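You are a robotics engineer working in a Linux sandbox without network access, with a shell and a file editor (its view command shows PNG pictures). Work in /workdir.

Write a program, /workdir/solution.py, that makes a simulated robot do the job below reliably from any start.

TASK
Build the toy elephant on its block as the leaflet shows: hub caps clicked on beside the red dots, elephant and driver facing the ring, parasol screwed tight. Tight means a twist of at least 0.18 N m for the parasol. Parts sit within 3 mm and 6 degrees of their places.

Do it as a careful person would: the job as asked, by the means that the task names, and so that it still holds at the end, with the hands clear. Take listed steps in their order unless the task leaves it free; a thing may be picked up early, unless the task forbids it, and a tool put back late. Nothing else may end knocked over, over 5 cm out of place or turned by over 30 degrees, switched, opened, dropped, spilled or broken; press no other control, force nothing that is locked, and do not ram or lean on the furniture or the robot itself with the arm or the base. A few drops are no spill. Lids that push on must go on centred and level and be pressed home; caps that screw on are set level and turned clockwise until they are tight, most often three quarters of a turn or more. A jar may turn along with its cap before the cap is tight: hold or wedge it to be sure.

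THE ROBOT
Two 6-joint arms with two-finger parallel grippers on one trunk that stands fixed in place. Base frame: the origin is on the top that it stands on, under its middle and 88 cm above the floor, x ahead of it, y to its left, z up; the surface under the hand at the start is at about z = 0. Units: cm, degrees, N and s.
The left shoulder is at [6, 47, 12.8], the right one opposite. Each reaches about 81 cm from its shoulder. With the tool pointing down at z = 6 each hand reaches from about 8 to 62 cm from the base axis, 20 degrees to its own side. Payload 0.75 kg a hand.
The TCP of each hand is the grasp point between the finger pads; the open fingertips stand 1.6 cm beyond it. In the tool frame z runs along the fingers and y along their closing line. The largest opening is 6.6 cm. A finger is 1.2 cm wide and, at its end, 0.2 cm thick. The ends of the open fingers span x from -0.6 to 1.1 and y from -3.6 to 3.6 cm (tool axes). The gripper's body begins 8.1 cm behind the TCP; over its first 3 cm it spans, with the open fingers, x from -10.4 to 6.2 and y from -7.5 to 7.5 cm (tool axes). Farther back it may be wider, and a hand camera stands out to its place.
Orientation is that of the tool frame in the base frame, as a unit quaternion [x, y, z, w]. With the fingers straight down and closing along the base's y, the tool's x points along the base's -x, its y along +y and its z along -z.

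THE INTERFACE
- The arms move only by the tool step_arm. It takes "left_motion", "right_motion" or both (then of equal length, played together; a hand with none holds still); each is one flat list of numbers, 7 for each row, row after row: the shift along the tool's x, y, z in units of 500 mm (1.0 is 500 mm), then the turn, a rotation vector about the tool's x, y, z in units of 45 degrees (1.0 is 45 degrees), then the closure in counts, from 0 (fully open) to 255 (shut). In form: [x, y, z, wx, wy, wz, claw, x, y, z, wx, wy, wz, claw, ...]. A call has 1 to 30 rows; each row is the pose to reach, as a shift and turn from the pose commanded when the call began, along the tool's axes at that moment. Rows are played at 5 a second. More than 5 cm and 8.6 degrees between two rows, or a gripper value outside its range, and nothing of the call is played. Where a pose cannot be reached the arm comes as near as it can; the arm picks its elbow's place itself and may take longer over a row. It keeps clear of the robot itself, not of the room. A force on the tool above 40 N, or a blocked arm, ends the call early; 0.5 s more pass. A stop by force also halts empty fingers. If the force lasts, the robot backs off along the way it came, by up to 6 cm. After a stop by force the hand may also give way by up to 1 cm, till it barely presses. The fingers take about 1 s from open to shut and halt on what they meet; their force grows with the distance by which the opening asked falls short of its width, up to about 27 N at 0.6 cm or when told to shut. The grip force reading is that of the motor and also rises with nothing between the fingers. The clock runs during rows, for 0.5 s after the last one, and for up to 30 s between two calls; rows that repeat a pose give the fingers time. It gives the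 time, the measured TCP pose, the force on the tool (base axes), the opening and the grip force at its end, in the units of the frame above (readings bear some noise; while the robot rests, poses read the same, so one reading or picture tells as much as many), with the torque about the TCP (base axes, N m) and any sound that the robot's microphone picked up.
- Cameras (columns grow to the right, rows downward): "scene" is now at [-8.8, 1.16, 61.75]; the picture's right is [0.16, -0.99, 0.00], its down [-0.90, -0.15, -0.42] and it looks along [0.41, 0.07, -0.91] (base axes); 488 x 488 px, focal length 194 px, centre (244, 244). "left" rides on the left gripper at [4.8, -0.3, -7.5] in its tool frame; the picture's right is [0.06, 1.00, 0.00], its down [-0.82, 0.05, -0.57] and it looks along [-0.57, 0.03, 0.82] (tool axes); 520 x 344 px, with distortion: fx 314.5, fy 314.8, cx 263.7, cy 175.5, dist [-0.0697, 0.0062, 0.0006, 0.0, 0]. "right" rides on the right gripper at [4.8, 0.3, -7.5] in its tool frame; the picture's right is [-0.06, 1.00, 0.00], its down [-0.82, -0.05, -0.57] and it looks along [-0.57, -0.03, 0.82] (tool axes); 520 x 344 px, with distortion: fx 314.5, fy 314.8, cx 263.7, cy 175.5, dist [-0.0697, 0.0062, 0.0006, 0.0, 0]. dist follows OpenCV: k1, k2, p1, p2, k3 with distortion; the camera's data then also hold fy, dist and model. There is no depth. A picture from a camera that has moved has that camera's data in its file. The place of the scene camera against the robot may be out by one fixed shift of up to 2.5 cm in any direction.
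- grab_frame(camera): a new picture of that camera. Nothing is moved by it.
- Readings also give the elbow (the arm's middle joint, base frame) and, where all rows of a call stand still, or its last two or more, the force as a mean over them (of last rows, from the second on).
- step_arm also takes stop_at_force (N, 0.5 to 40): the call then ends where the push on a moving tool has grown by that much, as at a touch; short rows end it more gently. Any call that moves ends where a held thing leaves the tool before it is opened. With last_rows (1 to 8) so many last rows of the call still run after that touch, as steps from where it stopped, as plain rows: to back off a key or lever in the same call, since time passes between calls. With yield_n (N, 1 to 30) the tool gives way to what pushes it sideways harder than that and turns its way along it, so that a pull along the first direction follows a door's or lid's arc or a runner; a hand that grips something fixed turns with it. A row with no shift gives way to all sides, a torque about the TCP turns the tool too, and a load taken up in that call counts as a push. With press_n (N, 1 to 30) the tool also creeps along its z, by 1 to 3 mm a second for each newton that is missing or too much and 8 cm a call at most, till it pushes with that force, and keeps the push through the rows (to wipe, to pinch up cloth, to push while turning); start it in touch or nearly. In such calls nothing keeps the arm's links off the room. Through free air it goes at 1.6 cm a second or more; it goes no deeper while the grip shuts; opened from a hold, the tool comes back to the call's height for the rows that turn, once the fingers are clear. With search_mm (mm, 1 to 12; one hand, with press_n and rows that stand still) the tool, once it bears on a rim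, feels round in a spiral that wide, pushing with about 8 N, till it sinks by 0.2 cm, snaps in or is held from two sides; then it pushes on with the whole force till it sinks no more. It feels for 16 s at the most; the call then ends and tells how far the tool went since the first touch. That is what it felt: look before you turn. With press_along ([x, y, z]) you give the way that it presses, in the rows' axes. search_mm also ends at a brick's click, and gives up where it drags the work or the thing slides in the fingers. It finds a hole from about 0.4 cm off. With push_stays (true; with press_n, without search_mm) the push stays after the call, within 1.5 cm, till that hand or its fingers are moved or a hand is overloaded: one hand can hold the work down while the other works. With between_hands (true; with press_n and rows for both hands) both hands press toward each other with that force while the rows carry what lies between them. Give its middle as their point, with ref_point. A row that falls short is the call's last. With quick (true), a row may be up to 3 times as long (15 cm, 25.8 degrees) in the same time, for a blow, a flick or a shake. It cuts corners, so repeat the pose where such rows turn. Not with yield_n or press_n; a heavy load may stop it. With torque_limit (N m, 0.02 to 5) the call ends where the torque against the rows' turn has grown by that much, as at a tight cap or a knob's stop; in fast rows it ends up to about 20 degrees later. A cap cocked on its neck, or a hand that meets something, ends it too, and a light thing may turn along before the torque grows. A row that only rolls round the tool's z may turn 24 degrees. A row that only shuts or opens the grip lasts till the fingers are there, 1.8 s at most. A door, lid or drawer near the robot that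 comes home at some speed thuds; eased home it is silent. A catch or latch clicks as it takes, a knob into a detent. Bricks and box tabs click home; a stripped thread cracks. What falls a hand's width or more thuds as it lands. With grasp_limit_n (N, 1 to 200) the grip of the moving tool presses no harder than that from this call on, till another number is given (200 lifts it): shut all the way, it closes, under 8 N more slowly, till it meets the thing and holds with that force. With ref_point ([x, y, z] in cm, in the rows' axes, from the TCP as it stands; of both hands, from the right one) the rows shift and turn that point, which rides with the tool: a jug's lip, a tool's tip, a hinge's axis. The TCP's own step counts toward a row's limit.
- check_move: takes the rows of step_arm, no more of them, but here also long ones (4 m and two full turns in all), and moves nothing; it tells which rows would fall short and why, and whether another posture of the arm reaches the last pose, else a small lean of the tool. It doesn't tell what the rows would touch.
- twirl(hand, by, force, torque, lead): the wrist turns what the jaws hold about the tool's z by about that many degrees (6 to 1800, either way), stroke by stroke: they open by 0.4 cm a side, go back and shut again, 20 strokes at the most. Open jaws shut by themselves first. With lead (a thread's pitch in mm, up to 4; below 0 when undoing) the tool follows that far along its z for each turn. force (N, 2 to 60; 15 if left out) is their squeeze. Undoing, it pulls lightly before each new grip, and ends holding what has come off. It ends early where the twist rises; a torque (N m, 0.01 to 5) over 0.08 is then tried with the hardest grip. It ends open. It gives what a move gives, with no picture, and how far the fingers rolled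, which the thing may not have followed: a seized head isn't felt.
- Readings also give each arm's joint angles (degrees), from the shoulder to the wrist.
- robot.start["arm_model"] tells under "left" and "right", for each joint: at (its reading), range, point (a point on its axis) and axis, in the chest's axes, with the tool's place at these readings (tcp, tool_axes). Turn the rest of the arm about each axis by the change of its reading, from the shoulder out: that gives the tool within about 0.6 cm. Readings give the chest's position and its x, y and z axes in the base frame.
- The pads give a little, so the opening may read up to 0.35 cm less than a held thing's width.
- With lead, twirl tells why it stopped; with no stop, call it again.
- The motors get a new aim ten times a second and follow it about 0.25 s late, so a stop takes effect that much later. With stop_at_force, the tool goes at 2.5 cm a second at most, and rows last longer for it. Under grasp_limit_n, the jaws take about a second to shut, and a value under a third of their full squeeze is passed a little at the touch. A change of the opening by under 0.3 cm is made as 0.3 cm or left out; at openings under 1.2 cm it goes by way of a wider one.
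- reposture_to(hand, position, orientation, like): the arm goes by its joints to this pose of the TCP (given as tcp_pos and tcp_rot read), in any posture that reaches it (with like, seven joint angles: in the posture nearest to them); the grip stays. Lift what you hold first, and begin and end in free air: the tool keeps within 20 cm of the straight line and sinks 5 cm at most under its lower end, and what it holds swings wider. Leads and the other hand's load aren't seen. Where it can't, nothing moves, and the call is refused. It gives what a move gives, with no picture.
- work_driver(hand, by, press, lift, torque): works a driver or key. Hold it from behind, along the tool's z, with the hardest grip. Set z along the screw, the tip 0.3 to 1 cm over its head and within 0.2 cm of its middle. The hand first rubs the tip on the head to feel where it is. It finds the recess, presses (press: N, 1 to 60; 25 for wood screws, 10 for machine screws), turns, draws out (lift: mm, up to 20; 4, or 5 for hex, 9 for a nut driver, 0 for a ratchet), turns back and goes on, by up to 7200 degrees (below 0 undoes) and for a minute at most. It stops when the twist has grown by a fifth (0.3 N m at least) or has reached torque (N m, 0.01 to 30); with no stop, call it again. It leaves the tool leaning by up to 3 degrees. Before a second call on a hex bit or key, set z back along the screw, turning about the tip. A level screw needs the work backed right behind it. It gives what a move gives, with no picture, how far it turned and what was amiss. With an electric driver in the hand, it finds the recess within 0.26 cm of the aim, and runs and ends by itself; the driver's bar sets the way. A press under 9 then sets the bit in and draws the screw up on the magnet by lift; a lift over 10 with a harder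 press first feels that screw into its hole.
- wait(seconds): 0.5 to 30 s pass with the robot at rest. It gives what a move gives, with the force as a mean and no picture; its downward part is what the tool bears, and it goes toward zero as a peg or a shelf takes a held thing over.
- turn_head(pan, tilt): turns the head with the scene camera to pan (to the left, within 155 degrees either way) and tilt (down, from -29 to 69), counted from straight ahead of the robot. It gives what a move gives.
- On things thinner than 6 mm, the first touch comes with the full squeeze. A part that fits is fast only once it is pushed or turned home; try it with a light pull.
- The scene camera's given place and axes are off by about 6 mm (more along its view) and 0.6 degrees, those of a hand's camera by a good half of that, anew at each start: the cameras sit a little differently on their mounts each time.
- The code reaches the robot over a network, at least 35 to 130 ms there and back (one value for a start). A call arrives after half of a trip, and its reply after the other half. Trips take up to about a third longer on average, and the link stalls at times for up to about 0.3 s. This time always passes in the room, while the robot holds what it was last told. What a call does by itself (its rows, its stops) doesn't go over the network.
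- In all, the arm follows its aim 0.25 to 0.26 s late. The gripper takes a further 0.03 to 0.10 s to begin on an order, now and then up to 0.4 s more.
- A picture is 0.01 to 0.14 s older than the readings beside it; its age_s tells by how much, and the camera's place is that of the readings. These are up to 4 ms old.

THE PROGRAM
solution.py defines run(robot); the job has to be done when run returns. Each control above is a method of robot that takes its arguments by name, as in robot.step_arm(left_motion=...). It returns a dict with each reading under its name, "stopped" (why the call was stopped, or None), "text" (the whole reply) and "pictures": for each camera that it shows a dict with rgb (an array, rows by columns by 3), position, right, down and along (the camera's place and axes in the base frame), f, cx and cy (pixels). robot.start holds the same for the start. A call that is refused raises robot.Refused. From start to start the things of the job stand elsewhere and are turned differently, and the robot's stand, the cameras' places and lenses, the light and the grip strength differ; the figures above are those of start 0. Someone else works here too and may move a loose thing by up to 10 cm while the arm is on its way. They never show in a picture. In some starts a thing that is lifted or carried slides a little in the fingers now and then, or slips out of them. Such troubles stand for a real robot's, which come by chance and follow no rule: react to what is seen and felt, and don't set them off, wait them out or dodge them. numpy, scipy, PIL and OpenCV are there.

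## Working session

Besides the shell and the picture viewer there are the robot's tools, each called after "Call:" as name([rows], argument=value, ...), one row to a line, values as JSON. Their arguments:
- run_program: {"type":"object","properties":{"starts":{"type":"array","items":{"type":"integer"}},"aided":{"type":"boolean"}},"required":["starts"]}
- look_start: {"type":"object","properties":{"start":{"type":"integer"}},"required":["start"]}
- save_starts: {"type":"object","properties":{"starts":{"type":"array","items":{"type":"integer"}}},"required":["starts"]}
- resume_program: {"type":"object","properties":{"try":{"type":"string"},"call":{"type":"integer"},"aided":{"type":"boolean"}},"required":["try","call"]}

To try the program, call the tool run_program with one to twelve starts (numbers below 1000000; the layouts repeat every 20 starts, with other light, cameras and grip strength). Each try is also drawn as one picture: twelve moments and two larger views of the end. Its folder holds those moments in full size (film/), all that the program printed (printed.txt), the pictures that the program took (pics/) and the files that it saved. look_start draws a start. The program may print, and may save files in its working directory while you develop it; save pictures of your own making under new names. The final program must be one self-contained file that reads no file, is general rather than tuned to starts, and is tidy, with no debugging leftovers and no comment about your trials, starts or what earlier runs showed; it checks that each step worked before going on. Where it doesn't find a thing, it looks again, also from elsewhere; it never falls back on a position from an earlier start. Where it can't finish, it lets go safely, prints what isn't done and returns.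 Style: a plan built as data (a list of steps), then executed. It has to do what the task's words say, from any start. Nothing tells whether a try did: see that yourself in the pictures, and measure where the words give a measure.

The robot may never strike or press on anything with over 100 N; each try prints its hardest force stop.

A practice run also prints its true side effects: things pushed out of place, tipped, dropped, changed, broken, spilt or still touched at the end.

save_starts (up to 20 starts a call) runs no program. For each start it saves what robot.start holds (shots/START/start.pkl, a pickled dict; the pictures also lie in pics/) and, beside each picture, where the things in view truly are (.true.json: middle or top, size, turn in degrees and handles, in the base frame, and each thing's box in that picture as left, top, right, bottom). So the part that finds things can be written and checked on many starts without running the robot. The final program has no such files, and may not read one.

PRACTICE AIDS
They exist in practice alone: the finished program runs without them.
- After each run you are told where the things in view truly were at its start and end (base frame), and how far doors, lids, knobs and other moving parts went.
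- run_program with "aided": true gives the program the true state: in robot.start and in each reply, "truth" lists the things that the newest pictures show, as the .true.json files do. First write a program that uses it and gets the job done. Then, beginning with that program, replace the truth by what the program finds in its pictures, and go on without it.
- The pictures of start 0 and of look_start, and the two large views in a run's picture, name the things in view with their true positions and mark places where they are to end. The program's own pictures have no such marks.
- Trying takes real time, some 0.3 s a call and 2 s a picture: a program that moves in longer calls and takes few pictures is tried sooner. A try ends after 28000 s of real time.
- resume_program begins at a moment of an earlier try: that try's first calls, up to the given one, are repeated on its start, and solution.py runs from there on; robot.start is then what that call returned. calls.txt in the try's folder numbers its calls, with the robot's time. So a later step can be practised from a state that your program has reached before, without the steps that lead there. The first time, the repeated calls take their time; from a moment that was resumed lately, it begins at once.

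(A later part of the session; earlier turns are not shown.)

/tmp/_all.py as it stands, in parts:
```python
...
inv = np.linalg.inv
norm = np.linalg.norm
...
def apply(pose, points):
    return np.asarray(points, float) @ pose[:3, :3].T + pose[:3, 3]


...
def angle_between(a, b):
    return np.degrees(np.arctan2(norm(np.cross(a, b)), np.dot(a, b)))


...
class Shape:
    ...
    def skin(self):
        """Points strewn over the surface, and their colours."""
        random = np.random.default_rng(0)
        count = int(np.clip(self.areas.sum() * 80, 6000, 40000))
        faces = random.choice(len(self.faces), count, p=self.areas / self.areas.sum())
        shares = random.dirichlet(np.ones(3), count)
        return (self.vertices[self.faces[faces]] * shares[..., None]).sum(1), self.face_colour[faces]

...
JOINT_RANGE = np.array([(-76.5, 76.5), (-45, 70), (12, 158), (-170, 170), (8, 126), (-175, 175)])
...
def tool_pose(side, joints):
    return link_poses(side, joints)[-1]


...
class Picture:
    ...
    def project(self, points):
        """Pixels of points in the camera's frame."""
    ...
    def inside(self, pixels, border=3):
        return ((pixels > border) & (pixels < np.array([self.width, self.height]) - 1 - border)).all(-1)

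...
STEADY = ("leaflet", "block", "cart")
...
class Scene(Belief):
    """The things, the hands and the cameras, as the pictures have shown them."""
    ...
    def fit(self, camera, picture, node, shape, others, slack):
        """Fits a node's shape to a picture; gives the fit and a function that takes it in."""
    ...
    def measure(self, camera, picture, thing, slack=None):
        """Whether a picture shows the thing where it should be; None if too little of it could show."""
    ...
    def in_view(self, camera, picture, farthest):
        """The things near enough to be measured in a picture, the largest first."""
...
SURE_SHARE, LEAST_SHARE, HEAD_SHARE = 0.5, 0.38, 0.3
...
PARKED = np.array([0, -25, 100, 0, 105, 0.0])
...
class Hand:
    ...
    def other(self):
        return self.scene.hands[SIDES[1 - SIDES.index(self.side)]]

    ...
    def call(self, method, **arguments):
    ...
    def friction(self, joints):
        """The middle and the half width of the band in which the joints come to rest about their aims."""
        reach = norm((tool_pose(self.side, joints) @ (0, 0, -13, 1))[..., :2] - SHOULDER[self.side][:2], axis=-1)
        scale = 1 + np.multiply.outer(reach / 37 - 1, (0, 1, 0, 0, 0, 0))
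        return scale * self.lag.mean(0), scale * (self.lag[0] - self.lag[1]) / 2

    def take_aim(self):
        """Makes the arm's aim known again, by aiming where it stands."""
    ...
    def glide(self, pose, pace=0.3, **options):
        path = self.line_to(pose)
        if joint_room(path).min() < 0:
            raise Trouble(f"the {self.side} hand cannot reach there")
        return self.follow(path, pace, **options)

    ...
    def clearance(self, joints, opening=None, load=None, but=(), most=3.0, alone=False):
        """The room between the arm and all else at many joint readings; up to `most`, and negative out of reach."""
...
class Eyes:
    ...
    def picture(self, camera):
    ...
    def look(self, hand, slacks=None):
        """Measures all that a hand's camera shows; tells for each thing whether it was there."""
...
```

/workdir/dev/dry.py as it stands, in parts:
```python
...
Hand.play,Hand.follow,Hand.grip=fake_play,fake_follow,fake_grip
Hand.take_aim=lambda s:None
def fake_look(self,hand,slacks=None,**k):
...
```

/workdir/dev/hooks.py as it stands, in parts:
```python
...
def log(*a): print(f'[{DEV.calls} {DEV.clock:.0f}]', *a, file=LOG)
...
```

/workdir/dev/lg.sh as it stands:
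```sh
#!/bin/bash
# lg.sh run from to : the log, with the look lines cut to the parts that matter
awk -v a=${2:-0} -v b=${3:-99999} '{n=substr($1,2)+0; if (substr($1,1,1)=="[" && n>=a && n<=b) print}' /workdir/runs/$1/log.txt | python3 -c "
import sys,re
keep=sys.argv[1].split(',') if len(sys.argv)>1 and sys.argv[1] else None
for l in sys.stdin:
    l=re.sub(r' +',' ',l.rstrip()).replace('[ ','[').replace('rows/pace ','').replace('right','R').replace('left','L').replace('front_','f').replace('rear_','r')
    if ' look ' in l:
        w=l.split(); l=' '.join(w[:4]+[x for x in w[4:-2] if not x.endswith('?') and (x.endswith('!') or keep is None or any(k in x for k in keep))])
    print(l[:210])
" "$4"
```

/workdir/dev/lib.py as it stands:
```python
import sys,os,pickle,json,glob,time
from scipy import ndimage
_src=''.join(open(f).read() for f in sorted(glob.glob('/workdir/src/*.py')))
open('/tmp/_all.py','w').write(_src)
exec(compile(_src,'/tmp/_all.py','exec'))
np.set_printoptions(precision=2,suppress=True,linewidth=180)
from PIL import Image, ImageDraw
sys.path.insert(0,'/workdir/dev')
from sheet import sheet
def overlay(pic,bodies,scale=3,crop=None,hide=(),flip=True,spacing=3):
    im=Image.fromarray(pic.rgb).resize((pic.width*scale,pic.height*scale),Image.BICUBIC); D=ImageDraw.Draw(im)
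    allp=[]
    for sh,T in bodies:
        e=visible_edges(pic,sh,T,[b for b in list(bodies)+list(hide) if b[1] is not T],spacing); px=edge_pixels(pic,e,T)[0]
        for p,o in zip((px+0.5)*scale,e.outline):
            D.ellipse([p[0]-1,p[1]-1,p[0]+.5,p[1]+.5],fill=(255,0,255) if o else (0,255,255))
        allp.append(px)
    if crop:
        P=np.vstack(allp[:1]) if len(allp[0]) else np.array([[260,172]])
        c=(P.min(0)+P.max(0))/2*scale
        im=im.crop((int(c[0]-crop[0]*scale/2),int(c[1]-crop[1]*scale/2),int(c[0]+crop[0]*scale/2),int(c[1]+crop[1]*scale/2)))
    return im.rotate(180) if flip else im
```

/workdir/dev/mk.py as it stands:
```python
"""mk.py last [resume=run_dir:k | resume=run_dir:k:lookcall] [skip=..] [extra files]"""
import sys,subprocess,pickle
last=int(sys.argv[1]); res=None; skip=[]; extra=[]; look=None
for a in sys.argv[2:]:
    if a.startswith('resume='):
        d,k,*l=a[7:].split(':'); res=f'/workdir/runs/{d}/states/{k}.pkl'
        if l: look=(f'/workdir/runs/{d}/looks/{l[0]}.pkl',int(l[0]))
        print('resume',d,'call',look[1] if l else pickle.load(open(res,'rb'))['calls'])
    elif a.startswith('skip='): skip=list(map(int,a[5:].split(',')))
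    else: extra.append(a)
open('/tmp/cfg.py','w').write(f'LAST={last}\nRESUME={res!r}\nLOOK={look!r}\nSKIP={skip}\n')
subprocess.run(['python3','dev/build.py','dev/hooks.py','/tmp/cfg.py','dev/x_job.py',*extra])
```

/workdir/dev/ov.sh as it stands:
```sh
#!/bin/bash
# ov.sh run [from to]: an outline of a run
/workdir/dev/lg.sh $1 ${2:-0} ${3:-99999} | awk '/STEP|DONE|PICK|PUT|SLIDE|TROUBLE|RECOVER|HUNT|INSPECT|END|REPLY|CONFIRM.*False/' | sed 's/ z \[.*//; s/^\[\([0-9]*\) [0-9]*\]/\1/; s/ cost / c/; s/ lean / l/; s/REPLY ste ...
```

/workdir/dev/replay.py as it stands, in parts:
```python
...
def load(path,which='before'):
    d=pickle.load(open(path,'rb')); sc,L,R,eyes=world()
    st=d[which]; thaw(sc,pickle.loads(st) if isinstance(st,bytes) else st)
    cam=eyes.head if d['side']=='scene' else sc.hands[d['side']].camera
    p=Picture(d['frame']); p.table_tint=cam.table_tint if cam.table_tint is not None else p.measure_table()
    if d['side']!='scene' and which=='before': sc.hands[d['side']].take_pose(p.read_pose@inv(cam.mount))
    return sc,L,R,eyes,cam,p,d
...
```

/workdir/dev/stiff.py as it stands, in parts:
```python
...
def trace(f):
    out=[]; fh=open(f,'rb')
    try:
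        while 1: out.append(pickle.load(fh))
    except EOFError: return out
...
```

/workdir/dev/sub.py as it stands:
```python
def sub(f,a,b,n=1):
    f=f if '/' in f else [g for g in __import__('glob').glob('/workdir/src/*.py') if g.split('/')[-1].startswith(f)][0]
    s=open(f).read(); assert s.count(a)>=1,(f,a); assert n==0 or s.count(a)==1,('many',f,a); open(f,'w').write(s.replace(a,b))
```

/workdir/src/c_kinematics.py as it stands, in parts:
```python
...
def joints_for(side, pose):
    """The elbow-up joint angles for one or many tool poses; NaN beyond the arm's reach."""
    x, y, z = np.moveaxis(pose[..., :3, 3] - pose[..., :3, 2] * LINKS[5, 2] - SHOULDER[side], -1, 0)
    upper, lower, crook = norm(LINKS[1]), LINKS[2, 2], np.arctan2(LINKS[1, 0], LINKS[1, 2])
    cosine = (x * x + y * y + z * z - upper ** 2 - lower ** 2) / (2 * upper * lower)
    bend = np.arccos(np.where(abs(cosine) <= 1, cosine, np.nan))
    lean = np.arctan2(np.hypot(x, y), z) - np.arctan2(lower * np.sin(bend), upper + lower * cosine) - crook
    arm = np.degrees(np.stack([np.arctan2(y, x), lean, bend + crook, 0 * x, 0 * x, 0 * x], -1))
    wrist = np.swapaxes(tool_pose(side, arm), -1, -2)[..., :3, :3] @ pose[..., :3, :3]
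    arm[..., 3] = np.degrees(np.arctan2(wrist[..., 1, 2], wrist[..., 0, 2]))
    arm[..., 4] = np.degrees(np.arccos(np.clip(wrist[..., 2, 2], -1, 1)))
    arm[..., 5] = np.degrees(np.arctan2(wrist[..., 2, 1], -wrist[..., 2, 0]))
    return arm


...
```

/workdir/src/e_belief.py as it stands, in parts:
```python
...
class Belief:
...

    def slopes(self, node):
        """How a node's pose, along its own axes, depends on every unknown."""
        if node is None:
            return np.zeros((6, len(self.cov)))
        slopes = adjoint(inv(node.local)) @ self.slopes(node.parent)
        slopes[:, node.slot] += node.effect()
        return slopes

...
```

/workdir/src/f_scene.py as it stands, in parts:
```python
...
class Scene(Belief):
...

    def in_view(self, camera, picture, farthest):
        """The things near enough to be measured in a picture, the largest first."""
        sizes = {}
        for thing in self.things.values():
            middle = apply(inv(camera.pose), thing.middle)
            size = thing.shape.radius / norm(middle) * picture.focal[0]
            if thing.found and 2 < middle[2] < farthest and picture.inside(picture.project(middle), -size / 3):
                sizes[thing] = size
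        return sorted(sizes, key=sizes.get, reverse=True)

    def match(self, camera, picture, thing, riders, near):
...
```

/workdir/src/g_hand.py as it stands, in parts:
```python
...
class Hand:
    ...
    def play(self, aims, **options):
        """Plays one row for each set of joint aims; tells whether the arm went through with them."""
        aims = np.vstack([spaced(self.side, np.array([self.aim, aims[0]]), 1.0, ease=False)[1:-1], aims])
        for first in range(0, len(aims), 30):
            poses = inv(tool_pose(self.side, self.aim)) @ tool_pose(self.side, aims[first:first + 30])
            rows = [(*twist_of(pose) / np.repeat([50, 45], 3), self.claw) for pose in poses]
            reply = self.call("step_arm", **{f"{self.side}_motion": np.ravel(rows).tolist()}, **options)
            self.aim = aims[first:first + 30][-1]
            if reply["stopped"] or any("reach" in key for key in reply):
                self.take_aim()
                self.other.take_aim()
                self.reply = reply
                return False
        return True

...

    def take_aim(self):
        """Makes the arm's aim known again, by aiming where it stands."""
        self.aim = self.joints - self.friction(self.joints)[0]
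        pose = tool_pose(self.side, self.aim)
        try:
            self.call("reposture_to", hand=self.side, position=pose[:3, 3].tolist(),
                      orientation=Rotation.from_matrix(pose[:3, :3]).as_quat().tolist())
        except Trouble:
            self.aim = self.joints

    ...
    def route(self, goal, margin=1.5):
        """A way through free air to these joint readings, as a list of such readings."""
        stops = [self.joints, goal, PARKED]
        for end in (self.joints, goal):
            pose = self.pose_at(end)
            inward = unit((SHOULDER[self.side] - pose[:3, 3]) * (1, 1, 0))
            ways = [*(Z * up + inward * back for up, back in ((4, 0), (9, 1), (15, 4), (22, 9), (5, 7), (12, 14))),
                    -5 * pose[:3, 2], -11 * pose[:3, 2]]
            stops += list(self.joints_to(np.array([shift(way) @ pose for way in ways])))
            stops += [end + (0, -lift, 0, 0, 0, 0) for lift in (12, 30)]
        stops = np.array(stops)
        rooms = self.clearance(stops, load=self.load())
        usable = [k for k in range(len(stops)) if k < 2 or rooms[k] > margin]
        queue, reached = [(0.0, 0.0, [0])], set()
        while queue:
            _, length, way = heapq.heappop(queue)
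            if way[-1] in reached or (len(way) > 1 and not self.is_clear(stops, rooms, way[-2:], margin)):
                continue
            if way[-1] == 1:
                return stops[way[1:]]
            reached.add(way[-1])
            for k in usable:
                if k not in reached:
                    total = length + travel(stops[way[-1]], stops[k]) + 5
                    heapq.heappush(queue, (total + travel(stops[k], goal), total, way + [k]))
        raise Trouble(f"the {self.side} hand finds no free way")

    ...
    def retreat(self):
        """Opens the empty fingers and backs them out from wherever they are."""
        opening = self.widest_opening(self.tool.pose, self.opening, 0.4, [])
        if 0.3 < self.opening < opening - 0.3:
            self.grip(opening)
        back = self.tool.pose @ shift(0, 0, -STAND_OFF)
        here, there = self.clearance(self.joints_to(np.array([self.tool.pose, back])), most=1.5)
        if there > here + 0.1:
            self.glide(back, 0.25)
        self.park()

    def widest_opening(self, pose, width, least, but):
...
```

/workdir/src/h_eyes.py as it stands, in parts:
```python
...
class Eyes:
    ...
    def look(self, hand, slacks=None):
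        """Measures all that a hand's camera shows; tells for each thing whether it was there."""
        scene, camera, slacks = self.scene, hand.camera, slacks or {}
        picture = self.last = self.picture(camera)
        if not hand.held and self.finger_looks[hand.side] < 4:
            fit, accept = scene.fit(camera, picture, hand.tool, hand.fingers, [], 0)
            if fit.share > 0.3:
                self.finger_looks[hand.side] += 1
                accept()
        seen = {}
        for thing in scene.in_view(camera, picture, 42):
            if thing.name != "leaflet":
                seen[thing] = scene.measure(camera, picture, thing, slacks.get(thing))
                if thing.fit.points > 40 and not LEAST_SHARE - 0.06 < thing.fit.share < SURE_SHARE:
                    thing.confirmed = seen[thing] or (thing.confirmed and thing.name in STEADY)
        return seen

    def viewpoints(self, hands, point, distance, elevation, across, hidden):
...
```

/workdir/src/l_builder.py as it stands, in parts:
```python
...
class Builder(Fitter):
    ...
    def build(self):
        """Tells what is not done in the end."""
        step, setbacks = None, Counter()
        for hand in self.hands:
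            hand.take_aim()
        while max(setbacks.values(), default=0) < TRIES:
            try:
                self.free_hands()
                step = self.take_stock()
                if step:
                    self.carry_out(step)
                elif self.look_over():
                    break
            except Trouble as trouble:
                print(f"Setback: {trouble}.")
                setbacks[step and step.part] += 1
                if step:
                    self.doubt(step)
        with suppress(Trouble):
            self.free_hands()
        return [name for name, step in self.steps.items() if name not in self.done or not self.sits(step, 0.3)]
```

```bash
cd /workdir; grep -n "in_view\|nan_to_num\|about(\|wrap(" src/* dev/*.py | cut -c1-140; cat > /tmp/e.py <<'E'
exec(open('/workdir/dev/sub.py').read())
sub('e_', '''    def slopes(self, node):
''', '''    def state(self):
        return self.cov.copy(), [dict(vars(node)) for node in self.nodes]

    def restore(self, state):
        self.cov = state[0].copy()
        for node, values in zip(self.nodes, state[1]):
            vars(node).update(values)

    def slopes(self, node):
''')
sub('f_', '''    def in_view(self, camera, picture, farthest):
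        """The things near enough to be measured in a picture, the largest first."""
        sizes = {}
        for thing in self.things.values():
            middle = apply(inv(camera.pose), thing.middle)
            size = thing.shape.radius / norm(middle) * picture.focal[0]
            if thing.found and 2 < middle[2] < farthest and picture.inside(picture.project(middle), -size / 3):
                sizes[thing] = size
        return sorted(sizes, key=sizes.get, reverse=True)
''', '''    def in_view(self, camera, picture):
        """The things near enough to be measured in a picture, those that show best first."""
        shown = {}
        for thing in self.things.values():
            pose = inv(camera.pose) @ thing.pose
            middle = apply(pose, thing.shape.middle)
            size = thing.shape.radius / norm(middle) * picture.focal[0]
            if thing.found and thing.name != "leaflet" and 2 < middle[2] < 42 \\
                    and picture.inside(picture.project(middle), -size / 3):
                shown[thing] = size * picture.inside(picture.project(apply(pose, thing.shape.skin[0][:200]))).mean()
        return sorted(shown, key=shown.get, reverse=True)

    def measure_all(self, camera, picture, slacks):
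        """Measures all that a picture shows. A false match spoils those after it, so others may get to go first."""
        things, before, trials = self.in_view(camera, picture), self.state(), []
        for first in range(3):
            self.restore(before)
            seen = {thing: self.measure(camera, picture, thing, slacks.get(thing))
                    for thing in things[first:] + things[:first]}
            found, missed = (sum(thing.fit.points for thing in things if seen[thing] is verdict)
                             for verdict in (True, False))
            trials.append((found, seen, self.state()))
            if not 0 < found < 2 * missed:
                break
        _, seen, state = max(trials, key=lambda trial: trial[0])
        self.restore(state)
        return seen
''')
sub('h_', '''        scene, camera, slacks = self.scene, hand.camera, slacks or {}
''', '''        scene, camera = self.scene, hand.camera
''')
sub('h_', '''        seen = {}
        for thing in scene.in_view(camera, picture, 42):
            if thing.name != "leaflet":
                seen[thing] = scene.measure(camera, picture, thing, slacks.get(thing))
                if thing.fit.points > 40 and not LEAST_SHARE - 0.06 < thing.fit.share < SURE_SHARE:
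                    thing.confirmed = seen[thing] or (thing.confirmed and thing.name in STEADY)
        return seen
''', '''        seen = scene.measure_all(camera, picture, slacks or {})
        for thing, there in seen.items():
            if thing.fit.points > 40 and not LEAST_SHARE - 0.06 < thing.fit.share < SURE_SHARE:
                thing.confirmed = there or (thing.confirmed and thing.name in STEADY)
        return seen
''')
sub('c_k', '''    bend = np.arccos(np.where(abs(cosine) <= 1, cosine, np.nan))
''', '''    bend = np.arccos(np.where(abs(cosine) < 1.03, np.clip(cosine, -1, 1), np.nan))
''')
sub('g_', '''    def take_aim(self):
        """Makes the arm's aim known again, by aiming where it stands."""
        self.aim = self.joints - self.friction(self.joints)[0]
        pose = tool_pose(self.side, self.aim)
        try:
            self.call("reposture_to", hand=self.side, position=pose[:3, 3].tolist(),
                      orientation=Rotation.from_matrix(pose[:3, :3]).as_quat().tolist())
''', '''    def take_aim(self, joints, **options):
        """Makes the arm's aim known, by sending it to these joint readings."""
        self.aim = joints - self.friction(joints)[0]
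        pose = tool_pose(self.side, self.aim)
        try:
            self.call("reposture_to", hand=self.side, position=pose[:3, 3].tolist(),
                      orientation=Rotation.from_matrix(pose[:3, :3]).as_quat().tolist(), **options)
''')
sub('g_', '''                self.take_aim()
                self.other.take_aim()
''', '''                for hand in (self, self.other):
                    hand.take_aim(hand.joints)
''')
sub('g_', '''        stops = [self.joints, goal, PARKED]
        for end in (self.joints, goal):
''', '''        stops = [np.clip(self.joints, *JOINT_RANGE.T), goal, PARKED]
        for end in stops[:2]:
''')
sub('g_', '''        if there > here + 0.1:
            self.glide(back, 0.25)
''', '''        if there > here + 0.1:
            with suppress(Trouble):
                self.glide(back, 0.25)
''')
sub('l_', '''            hand.take_aim()
''', '''            hand.take_aim(PARKED, like=np.insert(PARKED, 2, 0).tolist())
''')
E
python3 /tmp/e.py; sed -i 's/Hand.take_aim=lambda s:None/Hand.take_aim=lambda s,*a,**k:None/' dev/dry.py; python3 dev/mk.py 11; cat > /tmp/t.py <<'E'
exec(open('/workdir/dev/replay.py').read())
def relook(path):
    sc,L,R,eyes,cam,p,d=load(path); eyes.picture=lambda c:p
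    seen=eyes.look(sc.hands[d['side']],{sc[k]:v for k,v in d['slacks'].items()})
    return sc,seen
if __name__=='__main__':
    sc,seen=relook('/workdir/runs/034_start28/looks/13.pkl')
    print({t.name:(v,round(t.fit.share,2),t.fit.points) for t,v in seen.items()}, sc['block'].pose[:3,3], sc.hands['left'].linkage.offsets)
    iv=Scene.in_view
    Scene.in_view=lambda s,c,p: sorted(iv(s,c,p),key=lambda t:t.name!='elephant')
    sc,seen=relook('/workdir/runs/034_start28/looks/13.pkl')
    print({t.name:(v,round(t.fit.share,2),t.fit.points) for t,v in seen.items()}, sc['block'].pose[:3,3], sc.hands['left'].linkage.offsets)
E
cp /tmp/t.py dev/relook.py; python3 dev/relook.py | sed 's/np.float64//g'
```

```text
src/a_geometry.py:74:def about(point, rotation):
src/a_geometry.py:87:def wrap(angle):
src/c_kinematics.py:47:    return np.nan_to_num(np.minimum(joints - JOINT_RANGE[:, 0], JOINT_RANGE[:, 1] - joints).min(-1), nan=-99)
src/e_belief.py:9:def spread_about(point, spread):
src/e_belief.py:128:    return spread_about(shape.middle, spread)
src/f_scene.py:54:        return spread_about(self.shape.middle, spread_of((aside, aside, height), (tilt, tilt, yaw), pose[:3, :3].T))
src/f_scene.py:141:    def in_view(self, camera, picture, farthest):
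src/g_hand.py:248:        room = np.nan_to_num(np.minimum(joints - JOINT_RANGE[:, 0], JOINT_RANGE[:, 1] - joints), nan=-1)
src/h_eyes.py:36:        for thing in scene.in_view(camera, picture, 42):
src/h_eyes.py:53:            costs += 0.004 * np.nan_to_num(travel(hand.joints, joints))
src/j_handling.py:39:        self.scene.loosen(thing, spread_about(pads, CREEP))
src/j_handling.py:41:            self.eyes.look(viewer, {thing: spread_about(pads, SLIDE)})
src/j_handling.py:72:        scene.loosen(thing, spread_about(middle, spread_of(0.1, 2.5)))
src/k_builder.py:152:        self.scene.reset(axle, axle.parent, step.seat @ spin, spread_about((0, 0, 3.7), spread_of(0.04, (0.6, 0.6, 0)))
dev/kinerr.py:12:        best=max((coarse(p,sh,about(T[:3,3],turn(unit(T[:3,3])*a))@T,mask=mask) for a in (-6,-3,0,3,6)),key=lambda r:r[1]);
dev/m_cart.py:25:        best=max((coarse(p,sh,about(T[:3,3],turn(unit(T[:3,3])*a))@T,mask=mask) for a in (-6,-3,0,3,6)),key=lambda r:r[1]);
dev/m_finger.py:41:        T=max((coarse(p,Shape(*f(par)),about(T[:3,3],turn(unit(T[:3,3])*a))@T) for a in(-6,-3,0,3,6)),key=lambda r:r[1])[
dev/refine.py:26:    views.append(dict(pic=pic,pose=pose,others=sc.bodies(cam,[th]),prior=block_diag(inv(4*cov+spread_about(th.shape.middle,
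2414 lines
{'cart': (True, (0.7), 412), 'rack': (True, (0.62), 329), 'block': (True, (0.76), 142), 'elephant': (False, (0.03), 286), 'front wheel': (True, (0.54), 117), 'holder': (True, (0.75), 63), 'rear wheel': (True, (0.59), 100), 'driver': (True, (0.6), 80), 'front cap': (True, (0.59), 47), 'rear cap': (True, (0.64), 42)} [32.76  3.05  5.63] [ 0.97  0.22 -0.16 -0.95  0.57  2.72]
{'cart': (True, (0.7), 412), 'rack': (True, (0.62), 329), 'block': (True, (0.76), 142), 'front wheel': (True, (0.54), 117), 'holder': (True, (0.75), 63), 'rear wheel': (True, (0.59), 100), 'driver': (True, (0.6), 80), 'front cap': (True, (0.59), 47), 'rear cap': (True, (0.64), 42), 'elephant': (False, (0.03), 286)} [32.76  3.05  5.63] [ 0.97  0.22 -0.16 -0.95  0.57  2.72]
```

```bash
cd /workdir; for s in 29 30 37 34 35 36; do echo "== $s"; dev/ov.sh 034_start$s | sed 's/INSPECT [a-z ]* True \[[^]]*\]; //g; s/[0-9]* [0-9]* STEP/STEP/' | tr -s ' ' | sed 's/^[0-9]* STEP [a-z ]*; //' | tr '\n' '|' | sed 's/\( [0-9]*\)\{2,\} / /g' | cut -c1-2300; echo; done
```

```text
== 29
|15 PICK front axle L c5.7 l-110; 43 DONE front axle [0.03 0.02 0.48]; |45 PICK elephant L c0.0 l0; 57 PUT elephant [30. 18.65 0.5 ] [0. 0. 1.]; 66 PICK rear axle L c1.6 l-110; 95 DONE rear axle [0.06 0.04 0.03]; |97 PICK front wheel R c2.7 l70; 138 DONE front wheel [0.02 0.09 0.61]; |142 PICK rear wheel R c1.7 l80; 185 DONE rear wheel [0.04 0.12 1.1 ]; |188 PICK front cap R c4.4 l70; 231 None {'heard': 'snap'}; 240 DONE front cap [0.16 0.07 0.38]; |244 PICK rear cap R c6.2 l80; 283 None {'heard': 'snap'}; 286 None {'heard': 'pop'}; DONE rear cap [0.2 0.09 0.45]; |298 PICK elephant R c1.8 l40; 329 DONE elephant [-0.01 0.09 1.77]; |331 PICK saddle L c7.1 l0; 386 DONE saddle [0.05 0.24 0.59]; |390 PICK seat L c1.4 l-30; 400 stopped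 in row 7 (L hand): the held thing L the tool; the commanded pose is now the m; 402 TROUBLE the seat has L the fingers; |407 PICK seat L c1.4 l-30; 439 DONE seat [0.08 0.12 0.61]; |443 PICK driver R c1.7 l0; 474 DONE driver [0.08 0.03 1.29]; |476 PICK parasol R c3.2 l-90; 556 PICK parasol R c2.4 l-10; 728 DONE parasol [0.05 0.13 0.36]; END [] cpu 87; |

== 30
|19 PICK front axle L c1.9 l-100; 47 DONE front axle [0.03 0.02 2.2 ]; |50 PICK elephant L c0.8 l-20; 61 PUT elephant [15.65 3. 0.5 ] [0. 0. 1.]; 71 PICK rear axle L c1.4 l-120; 101 DONE rear axle [-0. 0.04 0.45]; |103 PICK front wheel R c1.2 l70; 145 DONE front wheel [0.05 0.07 1.02]; |152 PICK rear wheel R c1.6 l70; 192 DONE rear wheel [0.08 0.08 1.01]; |196 PICK front cap R c2.7 l70; 235 None {'heard': 'snap'}; 244 DONE front cap [0.14 0.03 0.43]; |247 PICK rear cap R c3.9 l70; 295 None {'heard': 'snap'}; DONE rear cap [0.19 0.07 0.73]; |309 PICK elephant R c0.8 l-20; 371 DONE elephant [0.03 0.12 0.67]; |375 PICK saddle L c2.6 l20; 419 DONE saddle [0.03 0.1 0.41]; |423 PICK seat L c0.4 l-20; 455 DONE seat [0.16 0.12 0.48]; |459 PICK driver R c6.2 l0; 470 PUT driver [20.65 3. 0. ] [0. 0. 1.]; 479 PICK driver R c1.5 l-10; 504 DONE driver [0.08 0.06 1.31]; |506 PICK parasol R c4.9 l-110; 533 PICK parasol R c4.0 l-30; 692 DONE parasol [0.08 0.14 0.53]; END [] cpu 105; |

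== 37
|15 PICK front axle L c4.5 l-110; 45 DONE front axle [0.3 0.04 0.82]; |47 PICK elephant L c0.4 l-10; 57 PUT elephant [36. -2.35 0.5 ] [0. 0. 1.]; 66 PICK rear axle L c2.7 l-110; 100 DONE rear axle [0.28 0.02 0.57]; |103 SLIDE rack; 103 PICK rack R c1.5 l0; 116 PICK front wheel R c3.9 l70; 159 DONE front wheel [0.11 0.06 2.77]; |162 PICK rear wheel R c2.4 l90; 202 DONE rear wheel [0.01 0.14 1.48]; |206 PICK front cap R c6.6 l80; 254 None {'heard': 'snap'}; 264 DONE front cap [0.11 0.06 1.05]; |268 PICK rear cap R c5.3 l90; 278 PUT rear cap [36.38 -11.34 0.8 ] [1. 0. 0.]; 286 PICK rear cap R c1.6 l70; 330 None {'heard': 'snap'}; 339 DONE rear cap [0.17 0.02 0.43]; |343 PICK elephant R c0.0 l0; 345 TROUBLE the elephant is not where it was; |350 PICK elephant R c0.0 l0; 376 DONE elephant [0.02 0.04 0.97]; |378 PICK saddle L c3.3 l-40; 390 PUT saddle [30. 18. 3.2] [0. 0. 1.]; 400 PICK saddle R c2.4 l-40; 452 DONE saddle [0.04 0.15 0.62]; |456 PICK seat L c0.4 l-20; 505 DONE seat [0.19 0.21 0.34]; |510 PICK driver R c0.9 l0; 537 DONE driver [0.17 0.03 1.25]; |539 PICK parasol R c3.2 l-80; 616 PICK parasol R c2.4 l-10; 789 DONE parasol [0.11 0.19 0.59]; END [] cpu 97; |

== 34
|15 PICK front axle L c1.6 l-110; 45 DONE front axle [0.09 0.05 0.51]; |47 PICK elephant L c2.7 l-10; 60 PUT elephant [12.65 3. 0.5 ] [0. 0. 1.]; 70 PICK rear axle L c1.3 l-130; 114 DONE rear axle [0.19 0.04 0.49]; |116 PICK front wheel R c1.0 l70; 156 DONE front wheel [0.01 0.09 0.92]; |160 PICK rear wheel R c1.0 l70; 205 DONE rear wheel [0.04 0.08 0.86]; |209 PICK front cap R c3.0 l70; 264 None {'heard': 'snap'}; 273 DONE front cap [0.13 0.06 0.57]; |276 PICK rear cap R c3.8 l70; 326 None {'heard': 'snap'}; 335 DONE rear cap [0.14 0.06 0.19]; |338 PICK elephant L c0.9 l-20; 370 DONE elephant [-0.03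 0.08 1.01]; |373 PICK saddle L c2.0 l-30; 403 DONE saddle [0.07 0.08 0.66]; |405 PICK seat L c0.4 l-20; 436 DONE seat [0.15 0.08 0.63]; |444 PICK driver R c1.6 l-10; 486 DONE driver [0.06 0.03 0.79]; |489 PICK parasol R c2.7 l-70; 527 PICK parasol R c4.0 l-30; 714 DONE parasol [0.07 0.16 0.33]; END [] cpu 80; |

== 35
|19 SLIDE rest; 19 PICK rest L c0.0 l0; 34 PICK front axle L c1.9 l-110; 63 DONE front axle [0.01 0.02 0.09]; |65 PICK elephant L c0.8 l-20; 75 PUT elephant [15.65 0. 0.5 ] [0. 0. 1.]; 84 PICK rear axle L c1.3 l-130; 152 DONE rear axle [0.21 0.05 0.91]; |154 PICK front wheel R c1.0 l70; 194 DONE front wheel [-0.03 0.08 1.27]; |197 PICK rear wheel R c1.0 l70; 236 DONE rear wheel [0.07 0.09 1.13]; |240 PICK front cap R c2.8 l70; 278 None {'heard': 'snap'}; 288 DONE front cap [0.18 0.14 0.58]; |292 PICK rear cap R c3.3 l70; 339 None {'heard': 'snap'}; 348 DONE rear cap [0.22 0.12 0.12]; |351 PICK elephant R c0.8 l-20; 380 DONE elephant [0.05 0.1 0.93]; |383 PICK saddle L c3.2 l30; 385 TROUBLE the saddle is not where it was; |391 PICK saddle L c3.0 l30; 428 DONE saddle [0.06 0.12 0.52]; |432 PICK seat L c0.4 l-20; 459 DONE seat [0.17 0.17 0.4 ]; |464 PICK driver R c1.6 l-10; 493 DONE driver [0.09 0.03 0.53]; |495 PICK parasol R c1.6 l-50; 533 PICK parasol R c3.9 l-20; 705 DONE parasol [0.15 0.15 0.47]; END [] cpu 81; |

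== 36
|15 PICK front axle L c1.8 l-100; 43 DONE front axle [-0.01 0.04 1.67]; |46 PICK elephant L c0.9 l-20; 56 PUT elephant [12.97 1.83 0.5 ] [0. 0. 1.]; 67 PICK rear axle L c1.4 l-120; 103 DONE rear axle [0.35 0.06 0.65]; |106 PICK front wheel R c1.1 l70; 147 DONE front wheel [0.18 0.07 1.71]; |150 PICK rear wheel R c3.2 l70; 195 DONE rear wheel [0.16 0.08 1.56]; |199 PICK front cap R c4.5 l70; 253 None {'heard': 'snap'}; 262 DONE front cap [0.2 0.09 0.57]; |265 PICK rear cap R c4.4 l0; 276 PUT rear cap [24. 3.77 0.8 ] [1. 0. 0.]; 285 PICK rear cap R c2.2 l60; 322 None {'heard': 'snap'}; DONE rear cap [0.1 0.04 0.57]; |337 PICK elephant L c1.2 l-20; 366 DONE elephant [0.05 0.13 0.58]; |369 PICK saddle L c2.6 l-30; 413 DONE saddle [0.04 0.1 0.48]; |416 PICK seat L c0.4 l-20; 443 DONE seat [0.15 0.13 0.33]; |447 PICK driver R c1.6 l0; 474 DONE driver [0.17 0.01 0.48]; |476 PICK parasol R c2.9 l-80; 513 PICK parasol R c3.8 l-20; 690 DONE parasol [0.08 0.15 0.35]; END [] cpu 86; |
```

View /workdir/runs/034_start29/film.png

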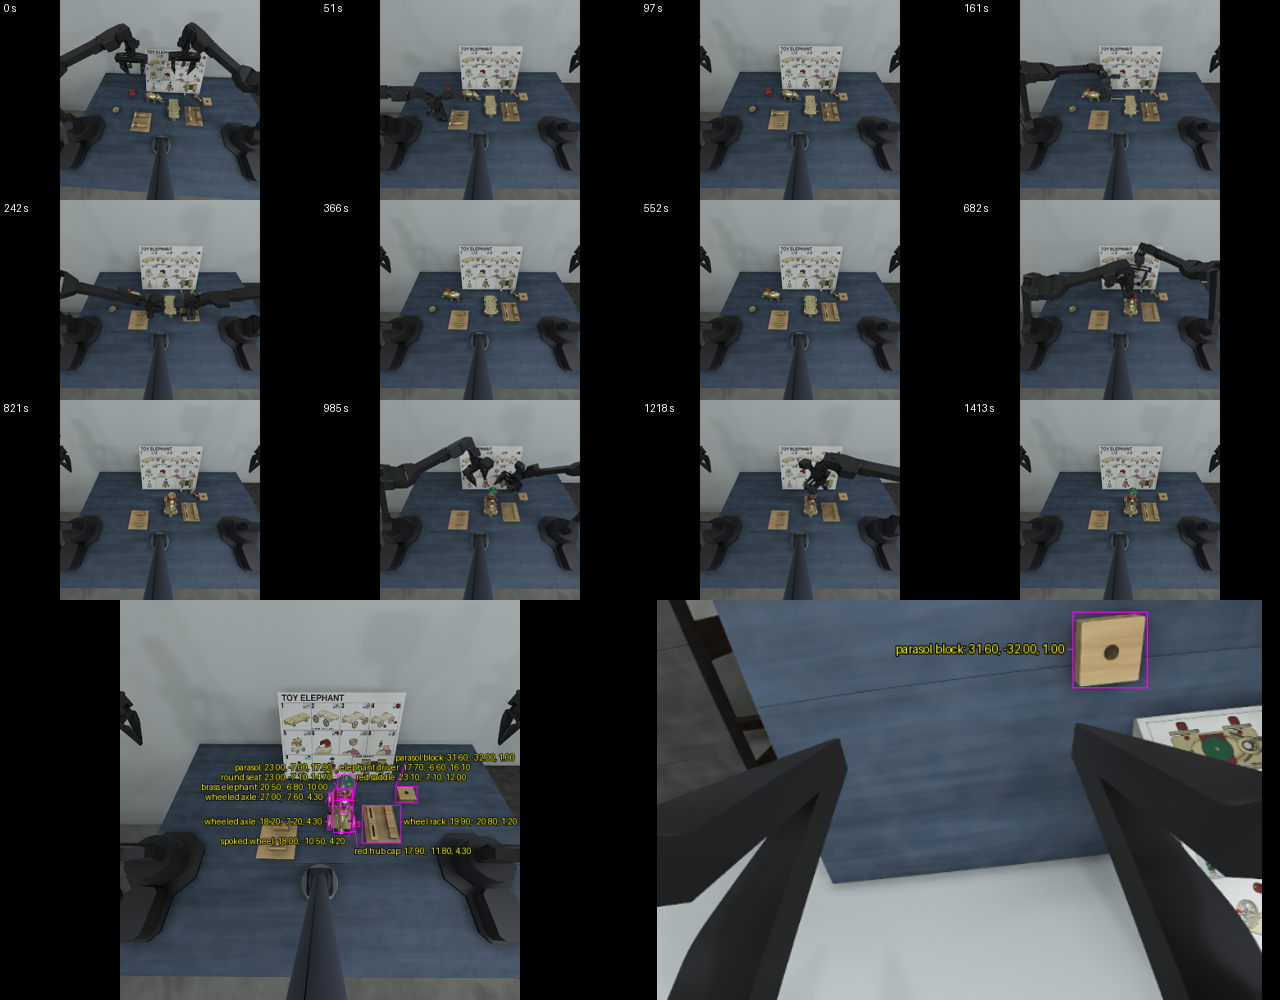

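```bash
cd /workdir; dev/lg.sh 034_start29 272 298 cap,axle | cut -c1-170; sed -n '281,288p' runs/034_start29/calls.txt | cut -c1-200; grep -l "pop" runs/*/log.txt; grep -h "heard" runs/*/log.txt | sed 's/.*heard//' | sort | uniq -c
```

```text
[272 508] move R 0.12 err [0.01 -0.09 0. ] at [26.21 -12.15 5.52] F [-2.9 -10.8 -0.7] op 1.49
[273 508] look R raxle:0.73/85 rcap:0.62/109
[273 508] tip L 0.29 aside [-0.03 -0. -0.01] rot [0.04 -0.11 -0.07]
[274 510] move R 0.12 err [0.06 -0.43 -0.06] at [26.27 -12.04 5.45] F [-6.7 -19.8 3.9] op 1.49
[275 510] look R raxle:0.57/86 rcap:0.61/109
[275 510] tip L 0.23 aside [-0.02 -0. -0.09] rot [-0.63 0.16 0.05]
[276 511] move L 0.12 err [0.15 0.2 -0.13] at [27.24 -1.44 5.04] F [-10.8 26. 2.2] op 0.00
[277 513] move R 0.12 err [0.01 -0.16 -0.05] at [26.24 -12.07 5.47] F [2.9 2.9 -2.3] op 1.49
[278 513] look R raxle:0.74/88 rcap:0.62/110
[278 513] tip L 0.25 aside [-0.03 -0. -0.09] rot [-0.52 0.17 -0.08]
[279 515] move L 0.12 err [0.19 0.14 -0.12] at [27.27 -1.51 5.08] F [10.8 2.3 -4.2] op 0.00
[280 516] move R 0.12 err [0. 0.01 -0.03] at [26.22 -11.96 5.49] F [3.8 -0.9 -1.7] op 1.52
[281 516] look R raxle:0.70/87 rcap:0.65/113
[281 516] tip L 0.22 aside [0.01 -0. -0.08] rot [0.36 0.05 -0.16]
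[282 518] move L 0.12 err [0.21 0.13 -0.06] at [27.31 -1.52 5.12] F [8.7 10.6 -3. ] op 0.00
[283 520] REPLY step_arm None {'heard': 'snap'}
[283 520] move R 0.12 err [-0.07 0.04 -0.01] at [26.11 -11.79 5.55] F [-5.5 -28.4 -0.8] op 1.49
[284 520] look R raxle:0.69/88 rwheel:0.35/92! rcap:0.64/116
[284 520] tip L 0.16 aside [-0.05 0. -0.01] rot [0.02 0.42 0.35]
[286 523] REPLY step_arm None {'heard': 'pop'}
[286 523] grip R 6.60 -> 6.35 0.1
[287 526] move R 0.25 err [-0.02 0.01 0.11] at [26.08 -12.8 9.99] F [1.9 8.4 1.7] op 6.60
[289 530] move L 0.25 err [-0.14 -0.05 -0.28] at [27.23 0.92 5.03] F [-1. 0.2 -2.7] op 0.00
[290 532] grip L 6.60 -> 6.6 0.1
[291 532] look L raxle:0.66/379 faxle:0.66/206
[291 532] tip L 0.24 aside [-0.01 0. -0.03] rot [0.07 0.61 0.57]
[292 532] look R raxle:0.77/73 fwheel:0.36/59! rcap:0.66/92 fcap:0.56/40
[292 532] tip L 0.27 aside [-0.06 0. -0.01] rot [0.27 0.17 -0.14]
[293 538] move R 1.0 err [0.14 -0.05 0.07] at [32.9 -12.63 10.28] F [0.6 -1.1 -1.3] op 6.60
[294 538] look R faxle:0.68/50 fwheel:0.36/67! rcap:0.73/57 fcap:0.68/45
[294 538] tip L 0.20 aside [-0.04 0. -0.08] rot [0.45 0.14 -0.01]
[294 538] INSPECT rear cap True [0.2 0.09 0.45]
[294 538] DONE rear cap [0.2 0.09 0.45]
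[294 538] STATE 6
[295 544] move L 1.0 err [-0.13 -0.15 0.02] at [27.17 46.85 30.28] F [3. -0.7 0.4] op 6.60
[297 552] move R 1.0 err [-0.11 0.05 -0.02] at [26.9 -46.84 30.17] F [2.1 0.3 1.6] op 6.60
[298 552] headfit rest 0.72/177
[298 552] headfit rack 0.72/227
[298 552] headfit elephant 0.69/131
[298 552] headfit saddle 0.75/21
[298 552] headfit holder 0.75/44
[298 552] headfit parasol 0.65/49
[298 552] headfit seat 0.70/50
[298 552] headfit driver 0.61/25
[298 552] STEP elephant
[298 552] PICK elephant R cost 1.8 lean 40 z [0.01 0.66 -0.75]
281 516.3 s grab_frame
282 518.1 s step_arm
283 519.7 s step_arm
284 519.7 s grab_frame
285 521.2 s step_arm
286 523.0 s step_arm
287 526.0 s step_arm
288 527.5 s step_arm
runs/031_start49/log.txt
runs/034_start29/log.txt
      2 ': 'pop'}
     27 ': 'snap'}
      1 ': 'thud'}
```

```bash
cd /workdir; grep -n "pop" runs/031_start49/log.txt; n=$(grep "pop" runs/031_start49/log.txt | sed 's/^\[\([0-9]*\) .*/\1/'); dev/lg.sh 031_start49 $((n-12)) $((n+10)) cap,axle | cut -c1-150; python3 - <<'E'
import pickle,numpy as np
np.set_printoptions(precision=2,suppress=True,linewidth=200)
f=open('/workdir/runs/034_start29/trace.pkl','rb')
while 1:
    try: d=pickle.load(f)
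    except EOFError: break
    if 279<=d['call']<=289: print(d['call'],d['side'],d['n'],'aim',d['aim'],'q',d['q'],'F',d['F'],'M',d['M'])
E
python3 dev/show.py 034_start29 281,284,292,294 none 1
```

```text
427:[274 551] REPLY step_arm None {'heard': 'pop'}
[262 524] move R 0.25 err [-0.03 0.05 -0.04] at [16.01 -23.68 8.36] F [2.5 2.1 -2. ] op 1.50
[263 524] look R faxle:0.67/54 rcap:0.58/110 fcap:0.61/70
[264 528] move R 0.75 err [-0.01 -0.01 -0.21] at [27.39 -13.36 6.91] F [-2.7 -2.8 -3.8] op 1.50
[265 528] look R raxle:0.70/86 rcap:0.62/118 fcap:0.62/97
[265 528] tip L 1.85 aside [0.04 0.01 1.33] rot [-0.27 -0.27 -0.23]
[266 534] move L 1.0 err [-0.01 0.05 -0.02] at [25.78 2.43 5.56] F [2.5 -2.5 -2.4] op 6.60
[267 534] look L raxle:0.64/311
[267 534] tip L 1.83 aside [-0.01 0.01 1.34] rot [-0.28 -0.2 -0.32]
[268 537] move L 0.3 err [0.37 1. -0.45] at [26.29 0.62 5.13] F [-4.3 20.6 2.2] op 6.32
[269 538] REPLY step_arm stopped in row 7 (L hand): the force on the tool passed its limit at 40 N (the readings are from after the stop); the command
[271 540] move L 0.3 err [0.33 0.99 -0.36] at [26.25 0.61 5.21] F [-0.1 0.1 -1.4] op 6.20
[271 540] TROUBLE the L hand met something
[271 540] STATE 10
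[272 542] grip L 6.60 -> 6.5 0.1
[273 545] move L 0.25 err [0.52 0.5 -0.62] at [25.07 2.94 7.71] F [4.2 2.6 -5.4] op 6.52
[274 551] REPLY step_arm None {'heard': 'pop'}
[274 551] move L 1.0 err [0.05 -0.11 0.15] at [27.41 46.86 30.42] F [2.5 1.2 0.5] op 6.60
[274 551] PUT rear cap [36.77 0. 0.8 ] [1. 0. 0.]
[275 557] move R 0.75 err [-0.04 -0.06 -0.37] at [36.13 -0.07 4.86] F [2.4 3. -1.3] op 1.50
[276 557] look R rcap:0.54/109
[277 560] move R 0.3 err [-0.1 0.01 -0.3 ] at [36.05 -0. 2.53] F [1.7 2.3 -2.5] op 1.52
[278 562] move R 0.3 err [-0.05 -0. 0.03] at [36.11 -0.01 2.85] F [2.5 5.9 0.5] op 1.50
[279 564] move R 0.1 err [-0.06 -0.07 0.07] at [36.09 -0.08 2.13] F [1.3 4.5 8.9] op 1.50
[281 567] grip R 6.60 -> 6.56 0.0
[282 570] move R 0.25 err [-0.07 0.06 0.13] at [35.28 -0.03 6.23] F [-1. -3.6 -2.8] op 6.56
[283 570] look R rcap:0.72/97
[284 576] move R 1.0 err [0. 0. -0.05] at [27.07 -46.83 30.18] F [0.6 1.7 -1.7] op 6.56
279 left 5 aim [-53.64  25.56  99.55 -70.7   41.46  60.9 ] q [-52.32  28.21  99.86 -68.86  42.03  60.65] F [10.8  2.3 -4.2] M [ 0.22  0.15 -0.48]
280 right 5 aim [ 68.01   6.15 116.8  -22.15  36.   -12.82] q [ 67.18   8.5  117.05 -22.29  37.68 -12.54] F [ 3.8 -0.9 -1.7] M [-0.69  0.   -0.17]
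282 left 5 aim [-53.88  25.77  99.17 -71.    41.44  60.93] q [-52.33  28.12  99.93 -68.99  41.84  60.55] F [ 8.7 10.6 -3. ] M [ 0.27  0.14 -0.54]
283 right 5 aim [ 68.57   8.32 115.24 -22.13  36.72 -12.93] q [ 67.41   8.53 116.92 -22.31  37.62 -13.05] F [ -5.5 -28.4  -0.8] M [ 0.38 -0.22  0.16]
285 right 4 aim [ 67.39   7.4  116.55 -22.18  37.78 -13.09] q [ 67.35   8.57 116.81 -21.92  37.84 -13.18] F [-0.1  4.2  0.4] M [-0.07 -0.06  0.  ]
286 right 3 aim [ 67.39   7.4  116.55 -22.18  37.78 -13.09] q [ 65.82   8.07 116.45 -23.54  37.68 -12.24] F [12.6  0.8 -0.3] M [ 0.27 -0.01  0.01]
287 right 12 aim [ 67.43   1.19 115.61 -21.64  44.09 -13.67] q [ 67.53   2.22 115.78 -21.6   44.23 -13.73] F [1.9 8.4 1.7] M [-0.4   0.04 -0.09]
288 left 5 aim [-52.48  26.64  99.69 -69.46  41.79  60.5 ] q [-52.34  27.84 100.16 -69.43  41.58  61.08] F [ 4.5 -3.6 -0.7] M [ 0.06  0.07 -0.17]
289 left 10 aim [-50.25  23.8  104.87 -70.98  42.5   64.83] q [-50.27  25.42 105.25 -71.38  42.51  65.39] F [-1.   0.2 -2.7] M [ 0.   -0.15  0.26]
```

View /tmp/a.png

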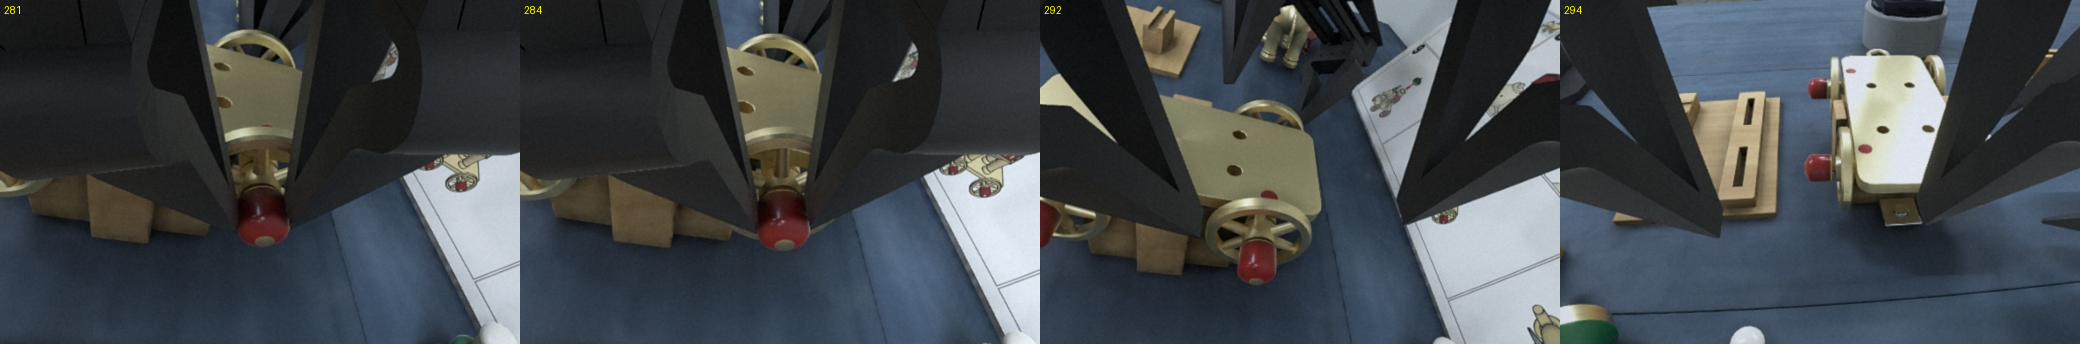

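```bash
cd /workdir; cat > /tmp/t.py <<'E'
exec(open('/workdir/dev/replay.py').read())
import re
for run in sorted(glob.glob('/workdir/runs/03[14]_*')):
    L=open(run+'/log.txt').read().split('\n')
    for i,l in enumerate(L):
        if "'snap'" in l:
            c=int(l[1:].split()[0])
            if not os.path.exists(f'{run}/looks/{c+1}.pkl'): continue
            sc,Lh,R,eyes,cam,p,d=load(f'{run}/looks/{c+1}.pkl','after')
            if not R.held: continue
            g=inv(R.held.local); lean=angle_between(-g[:3,2],Z)
            rooms=[R.clearance(R.joints,o,alone=True)[0] for o in (1.5,1.9,2.3,2.7,3.3,4.1,5.2,6.6)]
            nxt=[x for x in L[i:i+12] if ' grip ' in x][:1]
            print(run[-7:],c,'lean %.0f'%lean,'pad',apply(R.held.local,(0,0,0.7)).round(2),np.round(rooms,2),nxt[0].split('right')[-1] if nxt else '')
E
python3 /tmp/t.py
```

```text
start40 300 lean 79 pad [0.38 0.01 1.37] [0.02 0.04 0.1  0.1  0.17 0.25 0.25 0.21]  6.60 -> 6.57 0.0
start40 365 lean 60 pad [0.45 0.   1.26] [0.23 0.3  0.46 0.48 0.4  0.39 0.47 0.57]  6.60 -> 6.59 0.0
start45 324 lean 59 pad [0.47 0.   1.23] [0.18 0.28 0.44 0.48 0.41 0.39 0.42 0.31]  6.60 -> 6.56 0.0
start45 385 lean 67 pad [0.75 0.   1.16] [0.02 0.1  0.1  0.09 0.1  0.09 0.26 0.22]  6.60 -> 6.56 0.0
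start46 209 lean 71 pad [0.27 0.   1.25] [0.3  0.38 0.4  0.39 0.4  0.42 0.5  0.54]  6.60 -> 6.56 0.1
start47 248 lean 73 pad [0.33 0.   1.2 ] [0.08 0.09 0.09 0.11 0.12 0.18 0.34 0.55]  6.60 -> 6.58 0.0
start47 351 lean 60 pad [0.42 0.   1.07] [0.18 0.3  0.48 0.49 0.41 0.37 0.46 0.48]  6.60 -> 6.6 0.0
start51 218 lean 69 pad [ 0.56 -0.    1.31] [0.09 0.19 0.2  0.19 0.2  0.2  0.31 0.31]  6.60 -> 6.59 0.0
start51 280 lean 70 pad [0.36 0.   1.25] [0.33 0.4  0.46 0.46 0.48 0.5  0.61 0.94]  6.60 -> 6.59 0.0
start29 231 lean 69 pad [ 0.73 -0.01  1.18] [0.02 0.13 0.1  0.1  0.09 0.08 0.09 0.08]  2.69 -> 2.7 0.0
start29 283 lean 80 pad [ 0.71 -0.    1.2 ] [-0.02 -0.04 -0.01  0.    0.01 -0.02 -0.02 -0.02]  6.60 -> 6.35 0.1
start30 235 lean 69 pad [ 0.57 -0.    1.19] [0.11 0.25 0.27 0.27 0.28 0.3  0.3  0.28]  6.60 -> 6.6 0.1
start30 295 lean 67 pad [0.81 0.   1.16] [0.03 0.11 0.11 0.11 0.12 0.13 0.25 0.18]  6.60 -> 6.6 0.0
start34 264 lean 82 pad [0.71 0.   1.32] [-0.03 -0.03 -0.   -0.02  0.   -0.01  0.18  0.04]  6.60 -> 6.6 0.0
start34 326 lean 69 pad [0.44 0.   1.14] [0.15 0.26 0.32 0.32 0.33 0.33 0.42 0.51]  6.60 -> 6.58 0.2
start35 339 lean 69 pad [ 0.54 -0.01  1.21] [0.08 0.23 0.23 0.24 0.23 0.25 0.37 0.42]  6.60 -> 6.57 0.0
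start36 253 lean 69 pad [ 0.53 -0.01  1.26] [0.11 0.24 0.24 0.26 0.26 0.28 0.35 0.31]  6.60 -> 6.58 0.2
start37 330 lean 69 pad [ 0.42 -0.    1.28] [0.27 0.36 0.41 0.43 0.42 0.44 0.54 0.85]  6.60 -> 6.61 0.1
```

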